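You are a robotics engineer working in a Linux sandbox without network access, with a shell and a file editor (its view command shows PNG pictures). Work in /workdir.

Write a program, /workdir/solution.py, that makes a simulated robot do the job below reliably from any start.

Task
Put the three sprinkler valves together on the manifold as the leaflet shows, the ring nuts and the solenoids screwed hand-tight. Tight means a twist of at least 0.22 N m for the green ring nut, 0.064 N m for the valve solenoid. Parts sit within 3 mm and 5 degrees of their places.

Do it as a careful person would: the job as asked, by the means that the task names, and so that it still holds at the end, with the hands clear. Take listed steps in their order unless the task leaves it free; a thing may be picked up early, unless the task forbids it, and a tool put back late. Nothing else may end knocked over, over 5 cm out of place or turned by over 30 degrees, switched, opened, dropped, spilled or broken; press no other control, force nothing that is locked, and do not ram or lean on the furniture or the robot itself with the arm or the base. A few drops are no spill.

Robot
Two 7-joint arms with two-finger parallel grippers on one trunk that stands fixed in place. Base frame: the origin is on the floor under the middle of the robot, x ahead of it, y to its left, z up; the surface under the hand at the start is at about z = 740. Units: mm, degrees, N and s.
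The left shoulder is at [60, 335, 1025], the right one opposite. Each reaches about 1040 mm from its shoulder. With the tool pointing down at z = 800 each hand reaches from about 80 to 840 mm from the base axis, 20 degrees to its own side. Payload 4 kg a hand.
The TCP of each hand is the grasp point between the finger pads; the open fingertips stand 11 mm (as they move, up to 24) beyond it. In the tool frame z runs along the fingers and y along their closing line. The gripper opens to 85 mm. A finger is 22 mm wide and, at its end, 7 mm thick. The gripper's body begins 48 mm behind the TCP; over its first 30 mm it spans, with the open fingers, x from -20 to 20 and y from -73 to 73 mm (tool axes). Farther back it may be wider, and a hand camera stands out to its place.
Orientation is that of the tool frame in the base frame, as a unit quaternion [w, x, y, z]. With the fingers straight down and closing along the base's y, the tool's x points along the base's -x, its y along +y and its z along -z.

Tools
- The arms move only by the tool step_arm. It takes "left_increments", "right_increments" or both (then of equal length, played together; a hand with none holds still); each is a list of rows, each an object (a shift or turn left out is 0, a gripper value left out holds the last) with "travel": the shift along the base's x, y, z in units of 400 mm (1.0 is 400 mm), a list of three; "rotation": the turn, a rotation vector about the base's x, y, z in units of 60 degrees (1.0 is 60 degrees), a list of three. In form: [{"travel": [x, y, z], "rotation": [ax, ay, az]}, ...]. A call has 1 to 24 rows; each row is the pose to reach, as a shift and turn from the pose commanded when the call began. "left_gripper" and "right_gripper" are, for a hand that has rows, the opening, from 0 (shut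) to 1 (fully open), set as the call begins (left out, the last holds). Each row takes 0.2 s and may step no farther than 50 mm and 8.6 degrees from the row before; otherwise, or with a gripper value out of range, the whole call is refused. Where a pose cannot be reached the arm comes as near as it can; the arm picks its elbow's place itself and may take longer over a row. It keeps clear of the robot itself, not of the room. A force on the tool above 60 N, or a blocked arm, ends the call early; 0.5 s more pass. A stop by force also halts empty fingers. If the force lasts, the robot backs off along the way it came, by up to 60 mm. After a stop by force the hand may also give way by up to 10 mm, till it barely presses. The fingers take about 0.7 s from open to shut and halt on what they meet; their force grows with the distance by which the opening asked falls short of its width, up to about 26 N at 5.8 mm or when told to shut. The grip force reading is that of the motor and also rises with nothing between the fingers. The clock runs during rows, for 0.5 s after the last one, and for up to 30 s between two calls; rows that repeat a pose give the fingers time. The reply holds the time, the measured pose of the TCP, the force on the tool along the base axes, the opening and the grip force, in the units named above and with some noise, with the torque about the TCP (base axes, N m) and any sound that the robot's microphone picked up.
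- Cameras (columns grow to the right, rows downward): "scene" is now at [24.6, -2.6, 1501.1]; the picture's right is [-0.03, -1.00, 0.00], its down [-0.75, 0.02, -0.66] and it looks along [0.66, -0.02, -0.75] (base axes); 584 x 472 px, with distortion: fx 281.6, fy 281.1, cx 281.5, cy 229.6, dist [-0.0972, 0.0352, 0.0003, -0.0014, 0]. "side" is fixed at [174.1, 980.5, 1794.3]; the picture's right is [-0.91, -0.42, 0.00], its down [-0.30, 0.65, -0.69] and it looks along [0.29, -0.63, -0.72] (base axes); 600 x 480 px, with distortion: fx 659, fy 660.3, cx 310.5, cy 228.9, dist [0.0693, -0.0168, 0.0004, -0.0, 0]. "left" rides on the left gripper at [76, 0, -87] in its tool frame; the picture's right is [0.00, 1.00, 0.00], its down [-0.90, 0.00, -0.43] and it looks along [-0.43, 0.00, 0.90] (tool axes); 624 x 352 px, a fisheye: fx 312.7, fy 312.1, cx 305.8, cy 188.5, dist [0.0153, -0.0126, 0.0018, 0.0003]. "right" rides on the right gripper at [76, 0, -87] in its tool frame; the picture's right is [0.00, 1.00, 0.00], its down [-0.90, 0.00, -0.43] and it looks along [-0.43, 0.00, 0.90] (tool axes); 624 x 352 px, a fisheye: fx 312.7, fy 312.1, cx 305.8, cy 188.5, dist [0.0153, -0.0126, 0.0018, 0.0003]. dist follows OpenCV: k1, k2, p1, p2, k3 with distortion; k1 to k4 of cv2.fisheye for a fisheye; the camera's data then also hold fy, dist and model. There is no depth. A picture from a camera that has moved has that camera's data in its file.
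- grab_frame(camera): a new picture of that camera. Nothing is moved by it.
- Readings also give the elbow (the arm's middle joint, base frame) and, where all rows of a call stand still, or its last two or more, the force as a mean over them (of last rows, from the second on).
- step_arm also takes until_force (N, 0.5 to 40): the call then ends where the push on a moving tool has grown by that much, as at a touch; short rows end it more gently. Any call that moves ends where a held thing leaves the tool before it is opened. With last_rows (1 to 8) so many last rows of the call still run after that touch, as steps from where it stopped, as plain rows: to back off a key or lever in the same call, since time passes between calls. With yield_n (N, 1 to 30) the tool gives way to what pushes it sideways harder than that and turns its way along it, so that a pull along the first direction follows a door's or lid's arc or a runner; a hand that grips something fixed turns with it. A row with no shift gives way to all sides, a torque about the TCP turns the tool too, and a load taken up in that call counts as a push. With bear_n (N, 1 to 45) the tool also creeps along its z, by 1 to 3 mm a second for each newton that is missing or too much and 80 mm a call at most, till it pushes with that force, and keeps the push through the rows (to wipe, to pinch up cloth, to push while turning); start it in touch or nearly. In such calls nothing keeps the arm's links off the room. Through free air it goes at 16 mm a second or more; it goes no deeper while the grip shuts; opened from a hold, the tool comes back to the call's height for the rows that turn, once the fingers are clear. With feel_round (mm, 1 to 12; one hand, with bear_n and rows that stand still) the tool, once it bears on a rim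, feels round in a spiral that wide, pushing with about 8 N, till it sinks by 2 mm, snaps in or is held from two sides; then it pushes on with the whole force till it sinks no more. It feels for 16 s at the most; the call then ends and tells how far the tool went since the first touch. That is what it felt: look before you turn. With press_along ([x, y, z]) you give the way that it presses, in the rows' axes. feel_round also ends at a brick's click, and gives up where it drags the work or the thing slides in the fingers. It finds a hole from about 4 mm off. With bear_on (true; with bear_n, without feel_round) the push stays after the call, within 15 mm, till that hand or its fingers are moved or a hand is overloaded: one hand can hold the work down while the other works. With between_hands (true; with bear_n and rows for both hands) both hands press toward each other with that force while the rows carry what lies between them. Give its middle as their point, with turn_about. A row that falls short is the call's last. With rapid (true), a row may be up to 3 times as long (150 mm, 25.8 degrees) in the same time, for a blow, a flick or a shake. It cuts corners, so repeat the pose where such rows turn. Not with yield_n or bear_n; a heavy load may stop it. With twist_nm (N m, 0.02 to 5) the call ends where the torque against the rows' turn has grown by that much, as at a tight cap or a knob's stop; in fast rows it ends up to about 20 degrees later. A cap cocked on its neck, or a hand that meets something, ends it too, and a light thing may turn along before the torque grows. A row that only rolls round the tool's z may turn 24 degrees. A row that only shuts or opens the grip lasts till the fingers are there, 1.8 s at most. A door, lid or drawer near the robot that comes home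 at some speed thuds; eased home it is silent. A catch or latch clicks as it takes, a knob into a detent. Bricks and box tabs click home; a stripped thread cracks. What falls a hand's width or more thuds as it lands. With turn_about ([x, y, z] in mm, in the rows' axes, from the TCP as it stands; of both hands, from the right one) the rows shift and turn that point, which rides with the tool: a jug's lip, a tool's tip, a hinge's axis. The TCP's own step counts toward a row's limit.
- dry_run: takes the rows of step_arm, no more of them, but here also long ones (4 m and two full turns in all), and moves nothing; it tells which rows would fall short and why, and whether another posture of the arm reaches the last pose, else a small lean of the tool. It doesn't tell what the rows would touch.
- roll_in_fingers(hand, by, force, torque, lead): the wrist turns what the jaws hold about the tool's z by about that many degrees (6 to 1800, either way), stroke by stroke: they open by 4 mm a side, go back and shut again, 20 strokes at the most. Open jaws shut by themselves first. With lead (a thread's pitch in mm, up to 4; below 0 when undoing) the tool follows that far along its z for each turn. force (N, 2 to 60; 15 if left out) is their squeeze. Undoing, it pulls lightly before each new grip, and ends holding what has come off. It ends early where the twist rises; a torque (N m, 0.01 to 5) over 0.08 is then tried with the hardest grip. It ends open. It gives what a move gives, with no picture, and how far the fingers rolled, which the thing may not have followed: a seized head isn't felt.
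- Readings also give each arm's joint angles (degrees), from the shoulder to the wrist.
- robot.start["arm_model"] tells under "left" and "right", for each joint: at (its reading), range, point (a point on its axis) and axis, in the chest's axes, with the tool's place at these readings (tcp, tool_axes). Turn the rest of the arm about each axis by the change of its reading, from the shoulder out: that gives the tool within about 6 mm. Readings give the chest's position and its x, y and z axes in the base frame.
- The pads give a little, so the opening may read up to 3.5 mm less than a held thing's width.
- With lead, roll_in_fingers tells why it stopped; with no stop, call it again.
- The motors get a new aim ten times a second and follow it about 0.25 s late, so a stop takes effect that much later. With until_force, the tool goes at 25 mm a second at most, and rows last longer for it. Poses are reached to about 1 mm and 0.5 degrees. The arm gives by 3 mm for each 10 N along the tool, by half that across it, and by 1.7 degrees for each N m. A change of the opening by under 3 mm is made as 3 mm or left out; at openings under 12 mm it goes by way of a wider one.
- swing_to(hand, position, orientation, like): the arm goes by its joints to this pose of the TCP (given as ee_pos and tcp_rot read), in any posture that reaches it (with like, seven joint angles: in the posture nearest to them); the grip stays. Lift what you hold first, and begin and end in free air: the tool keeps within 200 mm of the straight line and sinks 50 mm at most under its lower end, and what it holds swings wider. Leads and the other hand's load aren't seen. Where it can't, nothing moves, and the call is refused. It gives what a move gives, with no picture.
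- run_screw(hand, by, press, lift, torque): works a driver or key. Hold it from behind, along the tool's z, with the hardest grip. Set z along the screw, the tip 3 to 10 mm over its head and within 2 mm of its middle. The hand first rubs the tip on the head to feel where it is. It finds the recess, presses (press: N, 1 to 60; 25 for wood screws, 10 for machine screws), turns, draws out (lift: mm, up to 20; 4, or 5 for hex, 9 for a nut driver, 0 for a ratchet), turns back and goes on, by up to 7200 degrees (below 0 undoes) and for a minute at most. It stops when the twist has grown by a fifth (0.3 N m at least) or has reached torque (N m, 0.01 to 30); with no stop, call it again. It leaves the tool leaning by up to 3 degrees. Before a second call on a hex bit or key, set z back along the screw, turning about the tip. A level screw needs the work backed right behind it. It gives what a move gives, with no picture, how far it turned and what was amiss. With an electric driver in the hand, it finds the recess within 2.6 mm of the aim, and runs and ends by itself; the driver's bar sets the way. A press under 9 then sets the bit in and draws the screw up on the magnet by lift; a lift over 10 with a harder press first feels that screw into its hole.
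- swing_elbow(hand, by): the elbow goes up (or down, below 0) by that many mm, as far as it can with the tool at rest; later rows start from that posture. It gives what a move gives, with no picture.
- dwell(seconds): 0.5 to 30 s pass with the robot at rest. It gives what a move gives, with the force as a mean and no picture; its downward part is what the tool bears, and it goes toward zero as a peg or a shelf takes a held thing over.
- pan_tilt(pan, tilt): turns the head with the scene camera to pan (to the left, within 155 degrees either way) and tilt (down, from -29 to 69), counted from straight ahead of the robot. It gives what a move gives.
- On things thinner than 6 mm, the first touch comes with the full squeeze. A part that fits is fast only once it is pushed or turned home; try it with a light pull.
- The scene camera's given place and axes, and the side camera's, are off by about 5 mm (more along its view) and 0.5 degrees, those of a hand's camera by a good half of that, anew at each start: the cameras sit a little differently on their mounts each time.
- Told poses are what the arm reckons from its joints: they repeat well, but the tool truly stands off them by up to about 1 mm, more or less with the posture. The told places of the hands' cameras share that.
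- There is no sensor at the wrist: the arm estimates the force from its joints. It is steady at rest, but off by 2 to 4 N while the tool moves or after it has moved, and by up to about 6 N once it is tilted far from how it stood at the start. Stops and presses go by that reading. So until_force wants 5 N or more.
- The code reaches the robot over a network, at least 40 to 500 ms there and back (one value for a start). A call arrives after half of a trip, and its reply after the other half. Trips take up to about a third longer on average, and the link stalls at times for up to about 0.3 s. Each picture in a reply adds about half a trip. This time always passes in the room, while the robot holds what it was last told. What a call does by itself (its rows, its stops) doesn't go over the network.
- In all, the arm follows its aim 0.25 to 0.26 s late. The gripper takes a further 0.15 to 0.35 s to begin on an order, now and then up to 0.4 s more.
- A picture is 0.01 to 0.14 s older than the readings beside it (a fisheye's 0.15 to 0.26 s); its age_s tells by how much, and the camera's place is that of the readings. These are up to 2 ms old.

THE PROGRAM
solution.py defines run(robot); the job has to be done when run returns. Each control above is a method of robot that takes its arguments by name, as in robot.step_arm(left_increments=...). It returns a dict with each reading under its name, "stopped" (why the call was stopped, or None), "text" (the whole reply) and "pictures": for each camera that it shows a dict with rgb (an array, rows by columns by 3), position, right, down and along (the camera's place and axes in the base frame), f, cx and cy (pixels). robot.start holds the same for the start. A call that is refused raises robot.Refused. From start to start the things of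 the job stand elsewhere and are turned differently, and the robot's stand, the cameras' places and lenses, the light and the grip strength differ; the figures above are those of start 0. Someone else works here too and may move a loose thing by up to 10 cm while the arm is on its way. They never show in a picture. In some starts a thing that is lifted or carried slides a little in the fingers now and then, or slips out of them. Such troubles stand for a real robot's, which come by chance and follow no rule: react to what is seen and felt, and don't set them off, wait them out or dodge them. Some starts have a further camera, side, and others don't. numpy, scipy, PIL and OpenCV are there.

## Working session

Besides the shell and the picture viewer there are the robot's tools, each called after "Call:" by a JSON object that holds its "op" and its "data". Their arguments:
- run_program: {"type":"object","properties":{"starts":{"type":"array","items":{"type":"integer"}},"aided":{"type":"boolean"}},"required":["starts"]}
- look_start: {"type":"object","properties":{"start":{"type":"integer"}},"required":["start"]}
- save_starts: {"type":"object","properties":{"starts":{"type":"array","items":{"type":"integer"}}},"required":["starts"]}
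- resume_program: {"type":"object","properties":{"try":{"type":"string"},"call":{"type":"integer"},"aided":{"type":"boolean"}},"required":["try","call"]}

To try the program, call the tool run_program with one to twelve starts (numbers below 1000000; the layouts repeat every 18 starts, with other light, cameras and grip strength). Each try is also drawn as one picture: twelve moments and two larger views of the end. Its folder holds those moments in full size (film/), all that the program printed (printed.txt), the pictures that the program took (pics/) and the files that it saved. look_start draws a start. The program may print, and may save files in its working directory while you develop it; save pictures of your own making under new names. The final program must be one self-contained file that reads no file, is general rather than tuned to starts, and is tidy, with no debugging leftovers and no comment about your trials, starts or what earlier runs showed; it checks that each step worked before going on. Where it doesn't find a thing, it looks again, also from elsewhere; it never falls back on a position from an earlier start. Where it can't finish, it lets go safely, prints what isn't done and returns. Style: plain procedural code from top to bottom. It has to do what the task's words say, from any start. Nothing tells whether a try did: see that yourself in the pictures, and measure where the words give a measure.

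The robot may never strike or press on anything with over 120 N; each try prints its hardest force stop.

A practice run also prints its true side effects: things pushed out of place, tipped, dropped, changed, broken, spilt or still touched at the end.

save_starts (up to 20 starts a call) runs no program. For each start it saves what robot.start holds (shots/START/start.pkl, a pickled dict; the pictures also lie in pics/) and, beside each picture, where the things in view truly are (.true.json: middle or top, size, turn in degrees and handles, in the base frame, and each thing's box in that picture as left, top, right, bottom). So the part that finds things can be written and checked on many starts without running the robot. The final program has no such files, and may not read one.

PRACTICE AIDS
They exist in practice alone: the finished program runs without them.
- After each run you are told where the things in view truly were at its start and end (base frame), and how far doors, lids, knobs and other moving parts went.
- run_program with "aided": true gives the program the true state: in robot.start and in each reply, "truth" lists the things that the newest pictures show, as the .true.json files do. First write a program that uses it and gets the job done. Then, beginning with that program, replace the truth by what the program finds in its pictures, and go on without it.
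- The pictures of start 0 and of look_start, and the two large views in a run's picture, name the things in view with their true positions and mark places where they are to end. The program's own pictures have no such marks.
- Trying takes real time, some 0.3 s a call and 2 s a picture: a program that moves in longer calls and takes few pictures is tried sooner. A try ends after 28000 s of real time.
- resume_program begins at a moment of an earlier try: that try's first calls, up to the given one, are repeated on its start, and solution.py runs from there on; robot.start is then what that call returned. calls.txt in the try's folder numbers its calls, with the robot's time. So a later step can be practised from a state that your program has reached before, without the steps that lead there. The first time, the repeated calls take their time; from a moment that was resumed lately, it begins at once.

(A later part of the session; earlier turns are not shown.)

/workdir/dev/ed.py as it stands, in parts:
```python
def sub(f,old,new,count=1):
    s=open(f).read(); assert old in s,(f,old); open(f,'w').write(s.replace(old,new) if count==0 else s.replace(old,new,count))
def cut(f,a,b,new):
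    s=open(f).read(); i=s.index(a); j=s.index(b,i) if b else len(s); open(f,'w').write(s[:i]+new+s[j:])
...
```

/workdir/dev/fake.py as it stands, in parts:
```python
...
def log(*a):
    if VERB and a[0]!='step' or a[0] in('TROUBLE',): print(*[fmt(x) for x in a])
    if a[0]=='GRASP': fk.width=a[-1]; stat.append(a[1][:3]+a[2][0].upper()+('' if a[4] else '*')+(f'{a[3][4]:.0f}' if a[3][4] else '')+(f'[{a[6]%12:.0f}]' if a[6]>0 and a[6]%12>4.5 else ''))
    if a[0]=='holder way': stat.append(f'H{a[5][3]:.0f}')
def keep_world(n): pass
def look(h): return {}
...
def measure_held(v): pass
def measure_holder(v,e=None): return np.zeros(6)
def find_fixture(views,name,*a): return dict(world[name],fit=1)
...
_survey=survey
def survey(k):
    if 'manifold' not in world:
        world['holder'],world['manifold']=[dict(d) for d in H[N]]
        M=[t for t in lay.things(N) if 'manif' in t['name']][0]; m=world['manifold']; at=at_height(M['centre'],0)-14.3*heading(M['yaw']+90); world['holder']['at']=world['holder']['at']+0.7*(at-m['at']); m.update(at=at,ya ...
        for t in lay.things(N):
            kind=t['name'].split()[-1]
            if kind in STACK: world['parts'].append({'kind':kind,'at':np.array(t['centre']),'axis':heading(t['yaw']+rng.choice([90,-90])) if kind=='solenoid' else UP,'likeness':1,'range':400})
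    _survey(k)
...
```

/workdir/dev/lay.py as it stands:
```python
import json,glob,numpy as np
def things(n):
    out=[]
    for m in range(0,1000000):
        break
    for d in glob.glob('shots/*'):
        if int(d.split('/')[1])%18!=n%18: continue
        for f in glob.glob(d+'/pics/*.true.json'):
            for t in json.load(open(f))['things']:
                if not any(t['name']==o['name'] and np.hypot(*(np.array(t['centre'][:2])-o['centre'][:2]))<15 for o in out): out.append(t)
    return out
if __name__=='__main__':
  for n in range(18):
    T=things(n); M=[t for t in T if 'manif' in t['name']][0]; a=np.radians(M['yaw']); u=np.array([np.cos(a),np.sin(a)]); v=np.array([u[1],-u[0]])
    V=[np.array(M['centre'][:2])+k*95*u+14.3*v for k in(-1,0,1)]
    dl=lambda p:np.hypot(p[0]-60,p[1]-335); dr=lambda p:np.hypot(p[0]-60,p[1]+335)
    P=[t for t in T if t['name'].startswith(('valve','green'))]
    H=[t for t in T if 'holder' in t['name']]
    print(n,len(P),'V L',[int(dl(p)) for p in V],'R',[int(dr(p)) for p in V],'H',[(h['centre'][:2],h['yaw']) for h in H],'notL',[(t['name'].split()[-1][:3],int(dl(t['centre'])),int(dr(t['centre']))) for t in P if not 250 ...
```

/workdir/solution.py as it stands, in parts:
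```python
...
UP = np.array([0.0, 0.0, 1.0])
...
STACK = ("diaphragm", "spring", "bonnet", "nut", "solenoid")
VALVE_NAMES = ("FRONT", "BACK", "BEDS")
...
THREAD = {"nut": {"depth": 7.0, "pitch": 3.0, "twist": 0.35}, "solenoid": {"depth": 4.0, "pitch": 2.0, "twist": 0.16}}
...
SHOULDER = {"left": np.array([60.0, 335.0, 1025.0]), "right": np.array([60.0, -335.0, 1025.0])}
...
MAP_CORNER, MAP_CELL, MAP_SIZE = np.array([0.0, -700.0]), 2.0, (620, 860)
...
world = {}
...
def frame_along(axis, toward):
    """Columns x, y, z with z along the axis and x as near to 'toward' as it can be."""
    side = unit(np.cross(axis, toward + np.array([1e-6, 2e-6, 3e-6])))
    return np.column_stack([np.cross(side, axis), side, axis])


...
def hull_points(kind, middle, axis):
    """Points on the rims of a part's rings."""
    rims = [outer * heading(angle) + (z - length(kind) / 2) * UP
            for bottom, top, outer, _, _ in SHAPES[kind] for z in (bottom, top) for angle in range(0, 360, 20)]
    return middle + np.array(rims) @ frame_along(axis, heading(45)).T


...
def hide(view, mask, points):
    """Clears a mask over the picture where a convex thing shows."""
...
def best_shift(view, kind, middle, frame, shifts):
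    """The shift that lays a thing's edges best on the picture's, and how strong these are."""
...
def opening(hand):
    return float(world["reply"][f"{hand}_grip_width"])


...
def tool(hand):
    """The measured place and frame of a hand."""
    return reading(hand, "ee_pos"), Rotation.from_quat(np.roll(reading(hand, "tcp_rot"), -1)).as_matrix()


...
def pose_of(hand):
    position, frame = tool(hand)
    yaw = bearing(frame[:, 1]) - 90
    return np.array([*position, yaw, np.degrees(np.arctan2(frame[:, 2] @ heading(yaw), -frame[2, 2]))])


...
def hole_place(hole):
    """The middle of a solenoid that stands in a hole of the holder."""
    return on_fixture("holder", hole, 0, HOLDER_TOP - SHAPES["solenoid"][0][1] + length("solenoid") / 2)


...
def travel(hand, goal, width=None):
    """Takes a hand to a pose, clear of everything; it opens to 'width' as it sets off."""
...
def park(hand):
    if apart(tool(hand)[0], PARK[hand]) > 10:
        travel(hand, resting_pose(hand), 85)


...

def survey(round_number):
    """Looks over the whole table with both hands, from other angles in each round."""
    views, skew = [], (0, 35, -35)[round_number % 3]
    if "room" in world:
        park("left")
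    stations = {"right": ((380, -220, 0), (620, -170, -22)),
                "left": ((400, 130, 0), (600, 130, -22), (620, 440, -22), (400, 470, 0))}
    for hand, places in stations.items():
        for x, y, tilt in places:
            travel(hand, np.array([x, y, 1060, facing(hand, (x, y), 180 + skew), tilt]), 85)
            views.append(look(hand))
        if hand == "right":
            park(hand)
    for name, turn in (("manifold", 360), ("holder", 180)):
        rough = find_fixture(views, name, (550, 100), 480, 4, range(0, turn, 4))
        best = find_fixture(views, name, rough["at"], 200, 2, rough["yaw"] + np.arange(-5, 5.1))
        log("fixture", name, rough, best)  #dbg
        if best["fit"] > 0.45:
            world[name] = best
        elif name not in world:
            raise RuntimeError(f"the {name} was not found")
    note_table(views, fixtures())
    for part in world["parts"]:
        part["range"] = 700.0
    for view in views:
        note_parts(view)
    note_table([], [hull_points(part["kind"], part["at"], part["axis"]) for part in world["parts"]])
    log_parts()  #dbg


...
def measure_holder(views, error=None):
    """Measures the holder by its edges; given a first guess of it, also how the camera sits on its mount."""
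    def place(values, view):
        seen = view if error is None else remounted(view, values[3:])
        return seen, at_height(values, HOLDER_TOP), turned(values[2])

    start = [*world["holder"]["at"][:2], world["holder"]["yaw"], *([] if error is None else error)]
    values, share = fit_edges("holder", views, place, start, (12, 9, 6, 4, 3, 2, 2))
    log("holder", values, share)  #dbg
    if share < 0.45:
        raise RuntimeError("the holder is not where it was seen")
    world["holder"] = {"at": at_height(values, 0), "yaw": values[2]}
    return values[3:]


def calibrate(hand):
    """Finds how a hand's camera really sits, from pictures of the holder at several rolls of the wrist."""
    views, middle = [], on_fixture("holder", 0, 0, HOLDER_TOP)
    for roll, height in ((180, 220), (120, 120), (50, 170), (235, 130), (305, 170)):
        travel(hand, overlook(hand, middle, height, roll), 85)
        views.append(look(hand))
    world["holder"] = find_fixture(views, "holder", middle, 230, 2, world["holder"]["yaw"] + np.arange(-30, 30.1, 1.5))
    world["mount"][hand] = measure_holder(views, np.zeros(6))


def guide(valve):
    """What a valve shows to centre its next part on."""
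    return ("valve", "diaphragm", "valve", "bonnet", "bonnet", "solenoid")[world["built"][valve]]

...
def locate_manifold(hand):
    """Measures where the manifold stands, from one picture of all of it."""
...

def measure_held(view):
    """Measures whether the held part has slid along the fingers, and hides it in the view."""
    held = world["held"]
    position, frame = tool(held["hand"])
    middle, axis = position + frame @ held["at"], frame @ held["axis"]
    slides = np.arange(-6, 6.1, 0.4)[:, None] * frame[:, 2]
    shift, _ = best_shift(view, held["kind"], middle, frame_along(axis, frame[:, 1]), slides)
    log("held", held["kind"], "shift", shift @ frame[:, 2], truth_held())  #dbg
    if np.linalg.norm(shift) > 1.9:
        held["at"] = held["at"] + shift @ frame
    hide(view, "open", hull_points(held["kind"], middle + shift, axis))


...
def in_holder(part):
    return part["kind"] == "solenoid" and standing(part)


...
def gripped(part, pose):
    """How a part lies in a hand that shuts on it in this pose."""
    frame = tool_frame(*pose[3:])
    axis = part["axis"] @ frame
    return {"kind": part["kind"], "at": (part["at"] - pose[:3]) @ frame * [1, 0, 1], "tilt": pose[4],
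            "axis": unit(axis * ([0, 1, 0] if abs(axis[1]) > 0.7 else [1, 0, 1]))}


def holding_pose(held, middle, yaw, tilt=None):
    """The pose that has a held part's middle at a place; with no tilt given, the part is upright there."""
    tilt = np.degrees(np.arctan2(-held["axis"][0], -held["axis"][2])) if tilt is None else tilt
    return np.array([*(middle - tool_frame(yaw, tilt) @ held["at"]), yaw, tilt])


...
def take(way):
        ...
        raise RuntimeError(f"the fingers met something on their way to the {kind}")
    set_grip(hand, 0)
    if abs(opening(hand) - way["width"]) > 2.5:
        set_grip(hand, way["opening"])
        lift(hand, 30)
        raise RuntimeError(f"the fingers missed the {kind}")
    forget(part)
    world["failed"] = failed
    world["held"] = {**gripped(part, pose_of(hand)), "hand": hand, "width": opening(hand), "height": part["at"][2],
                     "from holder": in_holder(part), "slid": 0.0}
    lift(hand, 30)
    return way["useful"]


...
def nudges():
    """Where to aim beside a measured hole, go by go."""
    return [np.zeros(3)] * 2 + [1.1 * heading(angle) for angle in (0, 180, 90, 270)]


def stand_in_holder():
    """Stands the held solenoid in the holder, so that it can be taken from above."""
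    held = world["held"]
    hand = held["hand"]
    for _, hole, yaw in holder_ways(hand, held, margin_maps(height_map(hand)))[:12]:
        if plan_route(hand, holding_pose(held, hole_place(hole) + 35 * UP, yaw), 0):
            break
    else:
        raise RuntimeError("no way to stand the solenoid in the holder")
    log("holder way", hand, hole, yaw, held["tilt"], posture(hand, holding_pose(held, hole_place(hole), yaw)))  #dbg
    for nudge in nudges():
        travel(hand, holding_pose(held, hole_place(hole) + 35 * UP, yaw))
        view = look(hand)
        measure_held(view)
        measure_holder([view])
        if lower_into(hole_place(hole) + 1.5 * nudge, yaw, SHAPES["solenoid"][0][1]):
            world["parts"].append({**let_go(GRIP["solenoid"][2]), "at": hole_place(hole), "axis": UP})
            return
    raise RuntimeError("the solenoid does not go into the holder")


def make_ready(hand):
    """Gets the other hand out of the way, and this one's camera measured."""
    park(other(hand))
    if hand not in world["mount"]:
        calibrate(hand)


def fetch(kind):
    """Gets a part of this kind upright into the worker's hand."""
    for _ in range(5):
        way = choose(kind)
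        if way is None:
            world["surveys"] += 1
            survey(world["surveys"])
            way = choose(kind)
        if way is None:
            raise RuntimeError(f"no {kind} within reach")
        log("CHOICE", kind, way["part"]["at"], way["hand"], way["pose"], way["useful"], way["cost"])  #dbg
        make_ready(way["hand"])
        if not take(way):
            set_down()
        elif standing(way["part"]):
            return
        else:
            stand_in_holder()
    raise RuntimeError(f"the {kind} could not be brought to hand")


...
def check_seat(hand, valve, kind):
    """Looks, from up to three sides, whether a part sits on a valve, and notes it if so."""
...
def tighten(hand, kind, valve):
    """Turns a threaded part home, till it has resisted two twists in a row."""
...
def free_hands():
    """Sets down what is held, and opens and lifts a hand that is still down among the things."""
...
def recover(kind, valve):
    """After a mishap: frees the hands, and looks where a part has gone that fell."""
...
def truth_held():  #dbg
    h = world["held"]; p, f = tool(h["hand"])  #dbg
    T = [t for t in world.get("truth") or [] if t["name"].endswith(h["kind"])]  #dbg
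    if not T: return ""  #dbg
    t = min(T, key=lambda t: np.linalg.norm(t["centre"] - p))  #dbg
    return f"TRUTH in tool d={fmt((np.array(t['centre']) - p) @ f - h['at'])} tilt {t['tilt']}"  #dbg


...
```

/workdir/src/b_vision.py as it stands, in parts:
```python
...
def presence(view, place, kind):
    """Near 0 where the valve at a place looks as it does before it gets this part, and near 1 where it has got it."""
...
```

```bash
cd /workdir && cat src/g_build.py src/y_dbg.py src/z_run.py dev/ed.py dev/recall.py dev/lg.sh dev/build.sh; ls runs dev; du -sh runs; df -h /workdir
```

```text
# ---------------------------------------------------------------- building

def put_on(valve):
    """Sets the held part on its valve, by sight and then by touch."""
    held = world["held"]
    hand, kind = held["hand"], held["kind"]
    height = SEAT[kind] + length(kind) / 2 + (THREAD[kind]["depth"] if kind in THREAD else 0)
    top = max(SEAT[below] + length(below) for below in ("valve",) + STACK[:world["built"][valve]])
    entry = top - height + length(kind) / 2
    for nudge in nudges():
        maps, points, ways = margin_maps(height_map(hand)), hand_points(opening(hand), held), []
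        for yaw in range(0, 360, 15):
            pose = holding_pose(held, valve_place(valve, height + entry + 22) + 40 * heading(yaw), yaw)
            if can_reach(hand, pose) and can_reach(hand, holding_pose(held, valve_place(valve, height), yaw)):
                ways.append((crowding(maps, points, pose) + awkwardness(hand, pose), yaw, pose))
        if not ways or not np.isfinite(min(ways)[0]):
            raise RuntimeError("no way to the valve")
        _, yaw, pose = min(ways)
        travel(hand, pose)
        view = look(hand)
        measure_held(view)
        middle = measure_on_valve(view, valve, guide(valve), 10)
        if middle is None or apart(middle, valve_place(valve, 0)) > 6:
            locate_manifold(hand)
            continue
        world["manifold"]["at"] = world["manifold"]["at"] + middle - valve_place(valve, middle[2])
        if lower_into(at_height(middle, height) + nudge, yaw, entry):
            return
    raise RuntimeError(f"the {kind} does not go into its place")


def check_seat(hand, valve, kind):
    """Looks, from up to three sides, whether a part sits on a valve, and notes it if so."""
    for roll in (np.clip(posture(hand, pose_of(hand))[3], 90, 290), 130, 240):
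        travel(hand, overlook(hand, valve_place(valve, SEAT[kind] + length(kind)), 70, roll))
        view = look(hand)
        middle = measure_on_valve(view, valve, kind, 4)
        log("presence", kind, presence(view, valve_place(valve, 0) if middle is None else middle, kind))  #dbg
        if middle is not None and apart(middle, valve_place(valve, 0)) < 4 and presence(view, middle, kind) > 0.43:
            world["built"][valve] = STACK.index(kind) + 1
            return True
    return False


def run_down(hand, kind):
    """Turns a threaded part most of the way down its thread, and lets go of it."""
    thread = THREAD[kind]
    world["held"] = None
    reply = command("roll_in_fingers", hand=hand, by=360 * thread["depth"] / thread["pitch"] - 120, force=15,
                    torque=0.15, lead=thread["pitch"])
    log("rolled", pose_of(hand), reading(hand, "joint angles"), reply["stopped"], notes())  #dbg
    lift(hand, 30)


def twist(hand, kind, pace):
    """Turns what the hand grips clockwise, bearing down so that the manifold stays put; tells whether it met a stop."""
    rows = [{"travel": [0, 0, 0], "rotation": [0, 0, -k * pace / 60]} for k in range(1, 25)]
    before = pose_of(hand)[3]  #dbg
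    stopped = step(hand, rows, bear_n=12, twist_nm=THREAD[kind]["twist"])["stopped"] or ""
    log("twist", kind, wrapped(before - pose_of(hand)[3]), "z", pose_of(hand)[2], reading(hand, "ft_torque"), stopped[:60])  #dbg
    return "torque" in stopped


def tighten(hand, kind, valve):
    """Turns a threaded part home, till it has resisted two twists in a row."""
    part = {"kind": kind, "at": valve_place(valve, SEAT[kind] + length(kind) / 2), "axis": UP}
    pose, stops = grasp(part, facing(hand, part["at"], 310), 0)["pose"], 0
    for _ in range(5):
        travel(hand, shifted(pose, 25 * UP), GRIP[kind][2])
        if feel(hand, pose) > 2.5:
            raise RuntimeError(f"the fingers met something on their way round the {kind}")
        set_grip(hand, 0)
        if abs(opening(hand) - GRIP[kind][0]) > 2.5:
            raise RuntimeError(f"the fingers missed the {kind} on its valve")
        step(hand, still_rows(4), bear_n=12)
        while stops < 2 and posture(hand, pose_of(hand))[3] > 70:
            stops = stops + 1 if twist(hand, kind, 0.6 if stops else 1.8) else 0
        step(hand, [{"travel": [0, 0, (0 if stops else 3.5) / 400], "rotation": [0, 0, 0]}] * 2)
        set_grip(hand, GRIP[kind][2])
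        lift(hand, 30)
        if stops == 2:
            return
    raise RuntimeError(f"the {kind} does not come tight")


def build(kind, valve):
    """One step of the leaflet for one valve; after a mishap it goes on from where that left things."""
    hand = world["worker"] = "left" if apart(valve_place(valve, 0), SHOULDER["left"]) < 695 else "right"
    if hand not in world["mount"]:
        make_ready(hand)
        locate_manifold(hand)
    if world["built"][valve] == STACK.index(kind):
        fetch(kind)
        put_on(valve)
        if kind in THREAD:
            run_down(hand, kind)
        else:
            let_go(GRIP[kind][2])
        if not check_seat(hand, valve, kind):
            raise RuntimeError(f"the {kind} does not sit on its valve")
    if kind in THREAD:
        make_ready(hand)
        tighten(hand, kind, valve)
        locate_manifold(hand)


def free_hands():
    """Sets down what is held, and opens and lifts a hand that is still down among the things."""
    if world["held"] and world["held"]["from holder"]:
        stand_in_holder()
    elif world["held"]:
        set_down()
    for hand in SHOULDER:
        if tool(hand)[0][2] < TABLE + 130:
            if opening(hand) > 8:
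                set_grip(hand, opening(hand) + 14)
            lift(hand, 40)


def recover(kind, valve):
    """After a mishap: frees the hands, and looks where a part has gone that fell."""
    free_hands()
    lost, world["lost"] = world["lost"], None
    if lost:
        look_around(lost["hand"], lost["place"])
        if apart(lost["place"], valve_place(valve, 0)) < 60:
            check_seat(lost["hand"], valve, kind)


import pickle, os  #dbg
np.set_printoptions(precision=1, suppress=True, linewidth=220)  #dbg
def fmt(a):  #dbg
    if isinstance(a, (float, np.floating)): return f"{a:.2f}"  #dbg
    if isinstance(a, dict): return "{" + ", ".join(f"{k}: {fmt(v)}" for k, v in a.items()) + "}"  #dbg
    if isinstance(a, (tuple, list)): return "(" + ", ".join(fmt(v) for v in a) + ")"  #dbg
    if isinstance(a, np.ndarray) and a.ndim == 1 and len(a) and abs(a).max() < 12: return np.array2string(a, precision=2)  #dbg
    return str(a)  #dbg
def log(*a):  #dbg
    with open("log.txt", "a") as f: print(f"{world['reply']['clock']:.0f}", *[fmt(x) for x in a], file=f)  #dbg
def notes():  #dbg
    r = world["reply"]  #dbg
    return " | ".join(l for l in r["text"].split("\n") if l and not l.startswith(("left_", "right_", "chest", "head", "clock", "left joints allow", "right joints allow", "stopped")))[:300]  #dbg
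def log_parts():  #dbg
    for p in sorted(world["parts"], key=lambda p: p["kind"]): log("  part", p["kind"], p["at"], round(bearing(p["axis"])), round(p["axis"][2], 2), "like", p["likeness"], "range", round(p["range"]))  #dbg
def keep_view(hand, view):  #dbg
    world["nview"] = n = world.get("nview", 0) + 1  #dbg
    d = {k: view[k] for k in ("position", "axes", "dist", "focal", "centre")}  #dbg
    d.update(png=cv2.imencode(".png", view["rgb"][..., ::-1])[1], hand=hand, tool=tool(hand), width=float(reading(hand, "grip_width")), table=world["table colour"][hand], mount=world["mount"].get(hand))  #dbg
    d["truth"] = world.get("truth"); d["clock"] = world["reply"]["clock"]  #dbg
    d["world"] = {k: world.get(k) for k in ("manifold", "holder", "parts", "held", "built")}  #dbg
    pickle.dump(d, open(f"view{n:03d}.pkl", "wb")); log("VIEW", n, hand)  #dbg
def keep_world(name):  #dbg
    pickle.dump({k: v for k, v in world.items() if k != "robot"}, open(name + ".pkl", "wb"))  #dbg
def truth_near(kind, at):  #dbg
    T = [t for t in world.get("truth") or [] if t["name"].endswith(kind)]  #dbg
    if not T: return ""  #dbg
    t = min(T, key=lambda t: np.linalg.norm(t["centre"] - at))  #dbg
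    return f"TRUTH d={fmt(np.array(t['centre']) - at)} tilt {t['tilt']}"  #dbg
def truth_held():  #dbg
    h = world["held"]; p, f = tool(h["hand"])  #dbg
    T = [t for t in world.get("truth") or [] if t["name"].endswith(h["kind"])]  #dbg
    if not T: return ""  #dbg
    t = min(T, key=lambda t: np.linalg.norm(t["centre"] - p))  #dbg
    return f"TRUTH in tool d={fmt((np.array(t['centre']) - p) @ f - h['at'])} tilt {t['tilt']}"  #dbg


def persist(kind, valve):
    """Does one step, looking again and having another go after each mishap."""
    for go in range(10):
        try:
            log("=====", kind, valve)  #dbg
            if go:
                recover(kind, valve)
            build(kind, valve)
            return True
        except (RuntimeError, world["robot"].Refused) as trouble:
            print(f"{VALVE_NAMES[valve]} valve: {trouble}")
            log("TROUBLE", trouble)  #dbg
            keep_world(f"world_{world.get('nview')}")  #dbg
            if "within reach" in str(trouble) and world["surveys"] > 2: return False  #dbg
    return False


def run(robot):
    world.clear()
    world.update({"robot": robot, "reply": robot.start, "mount": {}, "table colour": {}, "parts": [], "held": None, "lost": None,
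                  "built": [0, 0, 0], "bare": np.zeros(MAP_SIZE, bool), "surveys": 0, "failed": []})
    survey(0)
    keep_world("world_0")  #dbg
    steps = [(kind, 0) for kind in STACK] + [(kind, valve) for kind in STACK for valve in (1, 2)]
    for kind, valve in steps:
        if not persist(kind, valve):
            break
    free_hands()
    park("left")
    park("right")
    print("built", world["built"])
def sub(f,old,new,count=1):
    s=open(f).read(); assert old in s,(f,old); open(f,'w').write(s.replace(old,new) if count==0 else s.replace(old,new,count))
def cut(f,a,b,new):
    s=open(f).read(); i=s.index(a); j=s.index(b,i) if b else len(s); open(f,'w').write(s[:i]+new+s[j:])
A,B,C,D,E,F,G,Y,Z=['/workdir/src/'+n+'.py' for n in 'a_head b_vision c_edges d_arm e_look f_job g_build y_dbg z_run'.split()]
exec(open('/workdir/dev/off.py').read())
import os, collections
def load(f):
    d=pickle.load(open(f,'rb'))
    v=dict(d); v['rgb']=cv2.imdecode(d['png'],1)[...,::-1].copy()
    v['open']=np.pad(np.ones(np.array(v['rgb'].shape[:2])-6,np.float32),3)
    for p in hand_blocks(int(round(d['width'])))[:6]: hide(v,"open",d['tool'][0]+p@d['tool'][1].T)
    read_colours(v,d['table']); return v
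if __name__=='__main__':
  stat=collections.defaultdict(lambda:[0,0]); false=0
  for run in sys.argv[2:]:
    W=sorted(glob.glob(f'/workdir/runs/{run}/world_*.pkl'))
    if not W: continue
    world.clear(); world.update(pickle.load(open(W[0],'rb')))
    for f in sorted(glob.glob(f'/workdir/runs/{run}/view*.pkl')):
        v=load(f)
        if v['world']['held'] or not v['truth']: continue
        if v['world']['manifold']: world.update(v['world'])
        mark_ground(v); P=find_parts(v)
        for t in v['truth']:
            kind=t['name'].split()[-1]; c=np.array(t['centre'],float)
            if kind not in STACK or c[2]>760: continue
            m=match_part(v,kind,c,UP,grid(0,1))
            if m['shown']<0.95 or m['range']>450 or unit(v['position']-c)[2]<0.6: continue
            ok=any(p['kind']==kind and apart(p['at'],c)<12 for p in P); key=(kind,m['range']<260)
            stat[key][0]+=ok; stat[key][1]+=1
            if not ok and sys.argv[1]=='v': print('miss',f[-24:],kind,c,round(m['range']),[(p['kind'],round(p['likeness'],2)) for p in P if apart(p['at'],c)<30])
        for p in P:
            if world["room"][cell_of(p["at"])] < TABLE + 60 and not any(t['name'].endswith(p['kind']) and apart(t['centre'],p['at'])<20 for t in v['truth']):
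                false+=1
                if sys.argv[1]=='v': print('FALSE',f[-24:],p['kind'],p['at'],round(p['likeness'],2),round(p['range']),[t['name'] for t in v['truth'] if apart(t['centre'],p['at'])<40])
  print(sorted(stat.items()),false)
# lg.sh RUN FROM TO : condensed log between sim times
awk -v a=${2:-0} -v b=${3:-99999} '$1+0>=a && $1+0<=b' /workdir/runs/$1/log.txt | grep -v "${4:-^[0-9]* step\|  part}" | cut -c1-${5:-180}
#!/bin/bash
# build.sh [final]: joins src/*.py into solution.py; "final" drops the debugging lines
cd /workdir
if [ "$1" = final ]; then cat $(ls src/*.py | grep -v y_dbg) | grep -v '#dbg$' > solution.py; else cat src/*.py > solution.py; fi
python3 -c "import ast;ast.parse(open('/workdir/solution.py').read())" && wc -l solution.py
dev:
build.sh
c1.py
cam.py
e1.py
e2.py
e3.py
e4.py
e5.py
e6.py
e7.py
e8.py
e9.py
ed.py
fake.py
fakeall.sh
fit0.py
holders.pkl
holders.py
lay.py
lg.sh
m1.png
m2.png
mont.py
moves.py
off.py
recall.py
t1.py
t2.py
t3.py
t4.py
t5.py
t6.py
t7.py
v1.py
v2.py
v3.py
xlib.py

runs:
002_start1
003_start0
004_start0
006_start0
007_start0
008_start0
009_start0
010_start0
011_start0
012_start0
013_start0
014_start0
014_start3
015_start3
016_start1
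016_start3
017_start1
017_start15
017_start6
017_start8
018_start36
018_start37
018_start38
018_start39
018_start40
018_start41
018_start42
018_start43
018_start44
018_start45
018_start46
018_start47
019_start0
1.3G	runs
Filesystem      Size  Used Avail Use% Mounted on
/dev/vda        252G  2.9G   79G   4% /
```

```bash
cd /workdir && grep -h "rolled" runs/018_start*/log.txt | sed 's/^[0-9]* rolled \[[^]]*\] \[[^]]*\]//' | cut -c1-260 | sort | uniq -c | sort -rn | head -20; grep "twist \|TROUBLE\|=====" runs/018_start42/log.txt | grep -v "^[0-9]* step" | cut -c1-170 | head -50
```

```text
     17  None fingers rolled: 720.0 | strokes: 5
      8  None fingers rolled: 600.0 | strokes: 5
      2  None fingers rolled: 720.0 | strokes: 6
      1  None fingers rolled: 600.0 | strokes: 4
37 ===== diaphragm 0
115 ===== spring 0
158 ===== bonnet 0
195 ===== nut 0
313 twist nut 42.95 z 819.90 [-0.07  0.26 -0.13] 
320 twist nut 43.28 z 819.60 [-0.02  0.14  0.06] 
326 twist nut 43.26 z 819.00 [ 0.02 -0.01  0.05] 
331 twist nut 43.13 z 818.50 [0.19 0.12 0.18] 
335 twist nut 21.51 z 817.30 [-0.44  0.09 -0.12] stopped in row 14 (left hand): the torque grew by the amount
337 twist nut 0.09 z 817.30 [ 0.44 -0.37  0.  ] stopped in row 3 (left hand): the torque grew by the amount 
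347 ===== solenoid 0
552 twist solenoid 33.85 z 864.80 [-0.04  0.15  0.15] stopped in row 20 (left hand): the torque grew by the amount
557 twist solenoid 14.41 z 864.70 [0.11 0.15 0.01] 
564 twist solenoid 43.18 z 864.40 [ 0.18  0.29 -0.08] 
569 twist solenoid 27.94 z 864.20 [ 0.06 -0.09 -0.08] stopped in row 17 (left hand): the torque grew by the amount
570 twist solenoid 0.23 z 864.20 [ 0.03 -0.07 -0.05] stopped in row 3 (left hand): the torque grew by the amount 
579 ===== diaphragm 1
617 ===== diaphragm 2
654 ===== spring 1
692 ===== spring 2
727 ===== bonnet 1
740 TROUBLE the bonnet is not where it was seen
740 ===== bonnet 1
777 ===== bonnet 2
871 ===== nut 1
985 twist nut 43.17 z 820.20 [0.04 0.14 0.19] 
990 twist nut 43.06 z 819.80 [ 0.05  0.26 -0.05] 
996 twist nut 43.39 z 819.20 [-0.08  0.12 -0.01] 
1001 twist nut 43.00 z 818.70 [0.08 0.44 0.03] 
1004 twist nut 15.71 z 818.80 [-0.11  0.67 -0.38] stopped in row 10 (left hand): the torque grew by the amount
1005 twist nut 0.16 z 818.70 [ 0.22 -0.29  0.25] stopped in row 3 (left hand): the torque grew by the amount 
1015 TROUBLE the manifold is not where it was seen
1015 ===== nut 1
1031 twist nut 0.41 z 819.40 [-0.23  0.41 -0.35] stopped in row 2 (left hand): the torque grew by the amount 
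1033 twist nut 0.00 z 819.30 [-0.15  0.19 -0.21] stopped in row 3 (left hand): the torque grew by the amount 
1045 TROUBLE the manifold is not where it was seen
1045 ===== nut 1
1062 twist nut 1.08 z 819.60 [ 0.28 -0.37 -0.27] stopped in row 3 (left hand): the torque grew by the amount 
1063 twist nut 0.00 z 819.50 [ 0.17 -0.48  0.19] stopped in row 3 (left hand): the torque grew by the amount 
1075 TROUBLE the manifold is not where it was seen
1075 ===== nut 1
1092 twist nut 2.26 z 819.40 [ 0.05 -0.19  0.17] stopped in row 3 (left hand): the torque grew by the amount 
1093 twist nut 0.31 z 819.20 [ 0.07 -0.27  0.14] stopped in row 4 (left hand): the torque grew by the amount 
1105 TROUBLE the manifold is not where it was seen
1105 ===== nut 1
1122 twist nut 0.41 z 820.10 [-0.13  0.61 -0.21] stopped in row 2 (left hand): the torque grew by the amount 
1123 twist nut 0.00 z 820.10 [-0.15  0.66 -0.04] stopped in row 3 (left hand): the torque grew by the amount 
1135 TROUBLE the manifold is not where it was seen
1135 ===== nut 1
1152 twist nut 1.59 z 819.90 [ 0.06  0.03 -0.47] stopped in row 3 (left hand): the torque grew by the amount 
```

```bash
cd /workdir && grep -h " held " runs/018_start*/log.txt runs/017*/log.txt | grep TRUTH | awk '{k=$3; s=$5; sub(/.*d=\[/,""); gsub(/\]/," "); print k, s, $3}' | awk '{e=$2-$3; k=$1; n[k]++; if (e>1.9||e<-1.9) b[k]++; l[k]=l[k] sprintf(" %.0f/%.0f",$2,$3)} END {for (k in n) print k, n[k], b[k]+0, l[k]}' | cut -c1-900; grep -B3 -h "slipped" runs/018_start*/log.txt | cut -c1-330 | grep -v "^--" | grep "step\|TROUBLE" | tail -40
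```

```text
solenoid 33 5  -1/1 -0/1 -4/-1 1/3 2/4 -0/0 -2/-1 0/0 0/1 -0/-1 -1/0 0/0 2/0 -0/0 -1/0 0/0 -1/1 0/0 -1/1 -2/1 -1/0 -2/0 0/-0 2/3 2/3 3/3 -1/0 0/-0 1/0 -2/0 -0/0 1/1 -1/0
nut 24 0  0/0 3/4 1/-1 0/0 -1/-0 -1/0 0/0 0/-0 0/0 -1/0 -1/-0 1/1 0/0 -0/-0 0/0 0/0 -1/-0 -1/0 -0/-0 0/1 0/0 -1/0 0/0 0/-0
spring 45 11  0/1 1/1 6/-0 -6/-5 2/0 -3/-0 -0/2 -0/2 1/2 0/2 -0/-0 3/-0 0/-0 2/0 -0/0 1/0 -2/-0 -0/-1 -0/-0 -0/-0 1/0 -1/-0 4/0 -1/-0 -2/0 -0/-0 -2/-0 -0/0 -0/-0 0/0 -1/0 -1/-0 -2/-3 -2/0 6/0 -1/-0 -4/-3 -4/-2 -3/-2 -4/-3 -4/-3 -4/-2 0/-0 -1/-0 -4/0
diaphragm 37 8  -1/0 -1/1 -0/0 -2/-0 -2/0 -2/-0 1/2 1/2 -1/-0 -1/0 -1/-0 -0/0 0/0 -1/0 -1/0 -1/-0 -1/0 -2/-1 0/-0 -2/0 -2/-0 -1/-1 -1/-0 -1/-0 -0/0 -0/-0 -0/-0 -2/-0 -2/0 -1/-0 -0/0 -2/0 -2/1 -1/0 -2/-0 -2/0 -1/-0
bonnet 30 3  -1/1 -2/-0 -1/0 0/1 -1/0 0/-0 -1/-0 -0/0 -0/0 -0/-0 0/-0 2/-0 0/1 -0/0 -1/0 1/0 -1/-1 -1/-0 -1/-0 -1/0 -2/0 -1/2 -1/-0 -0/0 -0/-0 0/0 -1/-1 -0/0 0/-0 1/2
384 step right 23 {until_force: 7} [ 236.2  169.3  769.4 -140.8    0.4] w 47.60 F [-0.4  0.5  1.5]  
386 step right 4 {right_gripper: 0.00} [ 235.4  169.   769.9 -140.8    0.3] w 27.60 F [0.  1.  0.8]  
387 step right 6 {} [ 236.2  169.2  799.7 -140.8    0.3] w 0.00 F [-0.4  0.5  0.3] stopped in row 6 (right hand): the held thing left the tool; the commanded pose is now the measured one 
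387 TROUBLE the solenoid slipped out of the fingers
197 step left 4 {left_gripper: 0.00} [ 273.4 -226.7  764.3 -239.8   -0.1] w 58.50 F [-1.3  0.9 -1.6]  
199 step left 6 {} [ 272.6 -227.2  794.  -239.8   -0.1] w 58.50 F [ 0.2  1.  -2.7]  
201 step left 22 {} [ 274.2 -225.4  879.8 -239.8    0. ] w 25.20 F [-0.9  1.  -2.1] stopped in row 6 (left hand): the held thing left the tool; the commanded pose is now the measured one 
201 TROUBLE the nut slipped out of the fingers
474 step right 6 {} [418.7 204.1 797.9 -59.3 -38.1] w 27.60 F [ 0.1  1.3 -2.2]  
476 step right 22 {} [415.1 189.7 822.7 -69.5 -32.7] w 0.00 F [ 0.7  3.  -1.8] stopped in row 4 (right hand): the held thing left the tool; the commanded pose is now the measured one 
476 TROUBLE the solenoid slipped out of the fingers
631 step left 4 {left_gripper: 0.00} [ 314.6  109.2  790.4 -209.9    0.3] w 27.20 F [-0.5 -0.2  0.4]  
632 step left 6 {} [ 314.3  109.2  819.9 -209.9    0.3] w 27.20 F [-0.6  0.2 -0.7]  
634 step left 18 {} [ 314.5  108.3  887.4 -209.9    0.1] w 0.00 F [-2.1  0.3 -0.4] stopped in row 4 (left hand): the held thing left the tool; the commanded pose is now the measured one 
634 TROUBLE the solenoid slipped out of the fingers
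```

```bash
cd /workdir && cat > /tmp/p1.py <<'EOF'
exec(open('/workdir/dev/ed.py').read())
cut(E,'def measure_held(view):',None,'''def measure_held(view, doubted):
    """Hides the held part in a view; where it is doubted, first measures how far it has slid along the fingers."""
    held = world["held"]
    position, frame = tool(held["hand"])
    middle, axis, shift = position + frame @ held["taken at"], frame @ held["axis"], np.zeros(3)
    if doubted:
        shift, _ = best_shift(view, held["kind"], middle, frame_along(axis, frame[:, 1]), np.arange(-6, 6.1, 0.4)[:, None] * frame[:, 2])
    held["at"] = held["taken at"] + shift @ frame
    log("held", held["kind"], "shift", shift @ frame[:, 2], truth_held())  #dbg
    hide(view, "open", hull_points(held["kind"], middle + shift, axis))
''')
sub(E,'''    """Measures the holder by its edges; given a first guess of it, also how the camera sits on its mount."""''',
'''    """Measures the holder by its edges; given a first guess of it, also how the camera sits on its mount.

    Gives that error of the mount, or None where too little of the holder shows.
    """''')
sub(E,'''    if share < 0.45:
        raise RuntimeError("the holder is not where it was seen")
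''','''    if share < 0.45:
        return None
''')
sub(E,'''    world["holder"] = find_fixture(views, "holder", middle, 230, 2, world["holder"]["yaw"] + np.arange(-30, 30.1, 1.5))
    world["mount"][hand] = measure_holder(views, np.zeros(6))
''','''    world["holder"] = find_fixture(views, "holder", middle, 230, 2, world["holder"]["yaw"] + np.arange(-30, 30.1, 1.5))
    error = measure_holder(views, np.zeros(6))
    if error is None:
        survey()
        raise RuntimeError("the holder is not where it was seen")
    world["mount"][hand] = error
''')
sub(E,'''def survey(round_number):
    """Looks over the whole table with both hands, from other angles in each round."""
    views, skew = [], (0, 35, -35)[round_number % 3]
''','''def survey():
    """Looks over the whole table with both hands, from other angles each time."""
    views, skew = [], (0, 35, -35)[world["surveys"] % 3]
    world["surveys"] += 1
''')
sub(F,'''            world["surveys"] += 1
            survey(world["surveys"])
''','''            survey()
''')
sub(F,'''    world["held"] = {**gripped(part, pose_of(hand)), "hand": hand, "width": opening(hand), "height": part["at"][2],
                     "from holder": in_holder(part), "slid": 0.0}
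''','''    held = gripped(part, pose_of(hand))
    world["held"] = {**held, "taken at": held["at"], "hand": hand, "width": opening(hand), "height": part["at"][2],
                     "from holder": in_holder(part)}
''')
sub(F,'''    for nudge in nudges():
        travel(hand, holding_pose(held, hole_place(hole) + 35 * UP, yaw))
        view = look(hand)
        measure_held(view)
''','''    for go, nudge in enumerate(nudges()):
        travel(hand, holding_pose(held, hole_place(hole) + 35 * UP, yaw))
        view = look(hand)
        measure_held(view, go % 2)
''')
sub(F,'''    raise RuntimeError("the solenoid does not go into the holder")
''','''    world["mount"].pop(hand, None)
    raise RuntimeError("the solenoid does not go into the holder")
''')
sub(G,'''    for nudge in nudges():
        maps, points''','''    for go, nudge in enumerate(nudges()):
        maps, points''')
sub(G,'measure_held(view)','measure_held(view, go % 2)')
sub(G,'''    if kind in THREAD:
        make_ready(hand)
        tighten(hand, kind, valve)
        locate_manifold(hand)
''','''    if kind in THREAD:
        make_ready(hand)
        if (kind, valve) not in world["tight"]:
            tighten(hand, kind, valve)
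        locate_manifold(hand)
''')
sub(G,'''        if stops == 2:
            return
''','''        if stops == 2:
            world["tight"].append((kind, valve))
            return
''')
sub(G,'''            check_seat(lost["hand"], valve, kind)
''','''            check_seat(lost["hand"], valve, kind)
''')
open(Z,'w').write('''

def persist(task, *arguments):
    """Does one step, looking again and having another go after each mishap; tells whether it got done."""
    for go in range(10):
        try:
            log("=====", task.__name__, *arguments)  #dbg
            if go:
                recover(*arguments)
            task(*arguments)
            return True
        except (RuntimeError, world["robot"].Refused) as trouble:
            print(f"Mishap: {trouble}")
            log("TROUBLE", trouble)  #dbg
            keep_world(f"world_{world.get('nview')}")  #dbg
            if "within reach" in str(trouble) and world["surveys"] > 3: return False  #dbg
    return False


def withdraw():
    """Takes both hands, empty, away from the work."""
    free_hands()
    for hand in SHOULDER:
        park(hand)


def run(robot):
    world.clear()
    world.update({"robot": robot, "reply": robot.start, "mount": {}, "table colour": {}, "parts": [], "held": None, "lost": None,
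                  "built": [0, 0, 0], "tight": [], "bare": np.zeros(MAP_SIZE, bool), "surveys": 0, "failed": []})
    steps = [(kind, 0) for kind in STACK] + [(kind, valve) for kind in STACK for valve in (1, 2)]
    if persist(survey):
        keep_world("world_0")  #dbg
        while steps and persist(build, *steps[0]):
            steps.pop(0)
    if not persist(withdraw):
        print("Not done: taking the hands away")
    for kind, valve in steps:
        print(f"Not done: the {kind} of the {VALVE_NAMES[valve]} valve")
    if not steps:
        print("All three valves are built, and their ring nuts and solenoids are tight.")
''')
sub(G,'def recover(kind, valve):','def recover(kind=None, valve=None):')
sub(G,'''    if lost:
        look_around''','''    if lost and kind:
        look_around''')
EOF
python3 /tmp/p1.py && bash dev/build.sh && python3 -m pyflakes solution.py 2>/dev/null | head; cat dev/fake.py | head -120; cat dev/fakeall.sh
```

```text
1545 solution.py
# kinematic stand-in for the robot: checks the planning on all layouts
exec(open('/workdir/dev/off.py').read())
import lay, traceback
VERB=len(sys.argv)>2
H=pickle.load(open('/workdir/dev/holders.pkl','rb'))
class Fake:
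    def __init__(s,start):
        s.r={k:v for k,v in start.items() if k!='pictures'}; s.start=s.r; s.roll={}; s.rows=0
        world['reply']=s.r
        for h in SHOULDER: s.roll[h]=posture(h,pose_of(h))[3]; s.upd(h)
    def upd(s,h):
        p=posture(h,pose_of(h)); s.roll[h]+=wrapped(p[3]-s.roll[h])
        s.r[h+'_joint angles']=[0]*6+[(s.roll[h]-180)*(-1 if h=='left' else 1)]; s.r[h+'_elbow']=[0,0,p[4]]
        if not (3<s.roll[h]<357 and p[0]>250 and p[0]<725 and p[2]<120): s.bad=(h,np.round(pose_of(h)),np.round(p),round(s.roll[h]))
    def dry_run(s,**k): return {'text':'ok'}
    def swing_elbow(s,**k): return s.r
    def step_arm(s,**k):
        h='left' if 'left_increments' in k else 'right'; p,f=tool(h); s.bad=None; rows=k[h+'_increments']; assert 0<len(rows)<=24
        lt,lr=np.zeros(3),Rotation.identity()
        for row in rows:
            t=400*np.array(row['travel']); R=Rotation.from_rotvec(60*np.array(row['rotation']),degrees=True)
            assert np.linalg.norm(t-lt)<=50 and np.degrees((R*lr.inv()).magnitude())<=8.6,('row too long',np.linalg.norm(t-lt),np.degrees((R*lr.inv()).magnitude()))
            lt,lr=t,R
            s.r[h+'_ee_pos']=p+t; s.r[h+'_tcp_rot']=np.roll(Rotation.from_matrix(R.as_matrix()@f).as_quat(),1); s.upd(h)
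        if s.bad: print('   LIMIT',s.bad)
        s.r['clock']+=0.2*len(rows)+0.7; s.r['stopped']=None; s.r['text']=''
        if h+'_gripper' in k: s.r[h+'_grip_width']=max(85*k[h+'_gripper'],s.w if k[h+'_gripper']==0 else 0)
        if 'until_force' in k and world['held']: s.r[h+'_ee_pos']=s.r[h+'_ee_pos']+4*UP
        if 'twist_nm' in k: s.r['stopped']='torque'
        return s.r
    def roll_in_fingers(s,hand,**k):
        p=pose_of(hand); s.r[hand+'_tcp_rot']=np.roll(Rotation.from_matrix(tool_frame(facing(hand,p,30),0)).as_quat(),1); s.roll[hand]=30; s.upd(hand); s.r[hand+'_grip_width']+=8; s.r['clock']+=50; return s.r
def log(*a):
    if VERB and a[0]!='step' or a[0] in('TROUBLE',): print(*[fmt(x) for x in a])
    if a[0]=='GRASP': fk.width=a[-1]; stat.append(a[1][:3]+a[2][0].upper()+('' if a[4] else '*')+(f'{a[3][4]:.0f}' if a[3][4] else '')+(f'[{a[6]%12:.0f}]' if a[6]>0 and a[6]%12>4.5 else ''))
    if a[0]=='holder way': stat.append(f'H{a[5][3]:.0f}')
def keep_world(n): pass
def look(h): return {}
def note_parts(v): return []
def measure_held(v): pass
def measure_holder(v,e=None): return np.zeros(6)
def find_fixture(views,name,*a): return dict(world[name],fit=1)
def find_again(v,part): return part
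def measure_on_valve(v,valve,kind,w): return valve_place(valve,SEAT[kind]+length(kind)/2)
def note_table(views,covered):
    if 'room' in world: return
    x0=min(world['holder']['at'][0]-50,min(p['at'][0] for p in world['parts'])-25); P=map_places(); m=world['manifold']['at']
    world['top']=(P[...,0]>x0)&(P[...,0]<x0+720)&(P[...,1]>-450)&(P[...,1]<950); room=np.full(MAP_SIZE,TABLE,np.float32)
    lx=max(max([p['at'][0] for p in world['parts'] if abs(p['at'][1]-m[1])<220],default=0)+55,m[0]+190)
    L=(P[...,0]>lx)&(abs(P[...,1]-m[1])<190); room[L]=(TABLE+np.minimum(275,15+2.2*(P[...,0]-lx)))[L]
    room[(P[...,0]>x0+736)|(P[...,1]<-510)]=2000; world['room']=room
_plans=plans
def plans(p,h):
    w=_plans(p,h)
    if len(h)==1 and w: fk.w=w[0]['width']
    return w
_survey=survey
def survey(k):
    if 'manifold' not in world:
        world['holder'],world['manifold']=[dict(d) for d in H[N]]
        M=[t for t in lay.things(N) if 'manif' in t['name']][0]; m=world['manifold']; at=at_height(M['centre'],0)-14.3*heading(M['yaw']+90); world['holder']['at']=world['holder']['at']+0.7*(at-m['at']); m.update(at=at,yaw=M['yaw'])
        for t in lay.things(N):
            kind=t['name'].split()[-1]
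            if kind in STACK: world['parts'].append({'kind':kind,'at':np.array(t['centre']),'axis':heading(t['yaw']+rng.choice([90,-90])) if kind=='solenoid' else UP,'likeness':1,'range':400})
    _survey(k)
for N in eval(sys.argv[1]):
    rng=np.random.default_rng(N); stat=[]; t0=time.time()
    fk=Fake(pickle.load(open(f'/workdir/shots/{N%18}/start.pkl','rb'))); N%=18
    try: run(fk)
    except Exception: traceback.print_exc(limit=-3)
    print(N,'sim',round(fk.r['clock']),'cpu',round(time.time()-t0),' '.join(stat),flush=True)
cd /workdir; export OMP_NUM_THREADS=1
(timeout 570 python3 dev/fake.py "${1:-range(0,9)}" > /tmp/f1.txt 2>&1 &  timeout 570 python3 dev/fake.py "${2:-range(9,18)}" > /tmp/f2.txt 2>&1; wait); cat /tmp/f1.txt /tmp/f2.txt | grep -v '^trouble\|^built .5, 5, 5' | uniq | cut -c1-260 | head -70
```

```bash
cd /workdir && cat > /tmp/p2.py <<'EOF'
exec(open('/workdir/dev/ed.py').read())
sub(E,'''    world["surveys"] += 1
    if "room" in world:
        park("left")
''','''    world["surveys"] += 1
    if world["surveys"] > 1:
        park("left")
''')
K='/workdir/dev/fake.py'
sub(K,'def measure_held(v): pass','def measure_held(v,d): pass\ndef presence(*a): return 1.0')
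sub(K,'def survey(k):','def survey():')
sub(K,'_survey(k)','_survey()')
sub(K,"        if 'until_force' in k and world['held']: s.r[h+'_ee_pos']=s.r[h+'_ee_pos']+4*UP\n","        if 'until_force' in k and world['held']: s.r[h+'_ee_pos']=s.r[h+'_ee_pos']+8*UP\n")
sub(K,"'likeness':1,'range':400","'likeness':1,'range':400,'shown':1")
EOF
python3 /tmp/p2.py && bash dev/build.sh && cat dev/off.py && bash dev/fakeall.sh "range(0,18,6)" "range(3,18,6)"
```

```text
1545 solution.py
import sys,glob,pickle,time,json; sys.path.insert(0,'/workdir/dev')
from mont import mont
_src=''.join(open(f).read() for f in sorted(glob.glob('/workdir/src/*.py')))
exec(compile(_src,'sol','exec'))
def log(*a): print(*[fmt(x) for x in a])
def view_of(run,n,setworld=False):
    d=pickle.load(open(glob.glob(f'/workdir/runs/{run}*/view{n:03d}.pkl')[0],'rb'))
    v=dict(d); v['rgb']=cv2.imdecode(d['png'],1)[...,::-1].copy()
    v['open']=np.pad(np.ones(np.array(v['rgb'].shape[:2])-6,np.float32),3)
    for p in hand_blocks(int(round(d['width'])))[:6]: hide(v,"open",d['tool'][0]+p@d['tool'][1].T)
    read_colours(v,d['table'])
    if setworld: world.update(d['world'])
    return v
def pic(v,gamma=0.75,mask=True):
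    im=(255*(v['rgb'][...,::-1]/255.)**gamma).astype('uint8').copy()
    if mask: cv2.drawContours(im,cv2.findContours((v['open']>0).astype('uint8'),cv2.RETR_LIST,cv2.CHAIN_APPROX_NONE)[0],-1,(255,0,255),1)
    return im
def drawn(v,kind,middle,axis=UP,s=3,h=60,gamma=0.6,frame=None,im=None,col=(255,255,0)):
    P,U,N=edges_in_view(v,kind,middle,frame_along(axis,heading(45)) if frame is None else frame); c=project(v,middle)
    M=np.array([[s,0,h*s-c[0]*s],[0,s,h*s-c[1]*s]])
    im=cv2.warpAffine((255*(v['rgb'][...,::-1]/255.)**gamma).astype('uint8'),M,(int(2*h*s),int(2*h*s)),flags=cv2.INTER_CUBIC)
    for u in U: cv2.circle(im,tuple(int(k) for k in np.round(M@[*u,1])),0 if s<3 else 1,col,-1)
    return im
def mapim(H,parts=()):
    im=cv2.applyColorMap(np.clip((H-740)**.5*14,0,255).astype('uint8'),cv2.COLORMAP_TURBO)
    im[~world['top']]//=2
    return np.ascontiguousarray(im[::-1,::-1])
All three valves are built, and their ring nuts and solenoids are tight.
0 sim 1589 cpu 87 diaL sprL bonL nutR* nutL solL* solL-38 H194 solL diaL diaL*-12 diaL sprL sprL bonL bonR* bonL nutR* nutL nutR* nutL solL* solR-38 H160 solL solR*-30 solR-45 H215 solL
All three valves are built, and their ring nuts and solenoids are tight.
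6 sim 1396 cpu 78 diaL sprL bonL nutL solL* solL-38 H194 solL diaL diaL sprL sprL bonL bonL nutL nutR* nutL solL* solL-38 H194 solL solL* solR33 H294 solL
All three valves are built, and their ring nuts and solenoids are tight.
12 sim 1387 cpu 59 diaL sprL bonL nutL solL-38 H197 solL diaL*-12 diaL diaL*-22 diaL sprL sprL bonL bonR* bonL nutL nutL solR-45 H230 solL solL* solL-38 H197 solL
All three valves are built, and their ring nuts and solenoids are tight.
3 sim 1422 cpu 67 diaL sprL bonL nutL solR-38 H158 solL diaL diaL sprL sprL bonL bonL nutL nutR* nutL solL* solL-45 H167 solL solR*-15 solR-38 H158 solL
All three valves are built, and their ring nuts and solenoids are tight.
9 sim 1535 cpu 62 diaL sprL bonL nutL solR25 H327 solL diaL diaL sprL sprL bonR* bonL bonL*-12 bonL nutR* nutL nutR* nutL solR33[5] H328 solL solR* solR-45 H153 solL
All three valves are built, and their ring nuts and solenoids are tight.
15 sim 1572 cpu 84 diaL sprL bonL nutL solL* solL-45 H168 solL diaL diaL*12 diaL sprR* sprL sprL*12 sprL bonR* bonL bonR* bonL nutL nutL solL* solL-38 H166 solL solR* solL-45 H168 solL
```

```bash
cd /workdir && bash dev/build.sh && ls runs | tail -3
```

```text
1545 solution.py
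018_start46
018_start47
019_start0
```

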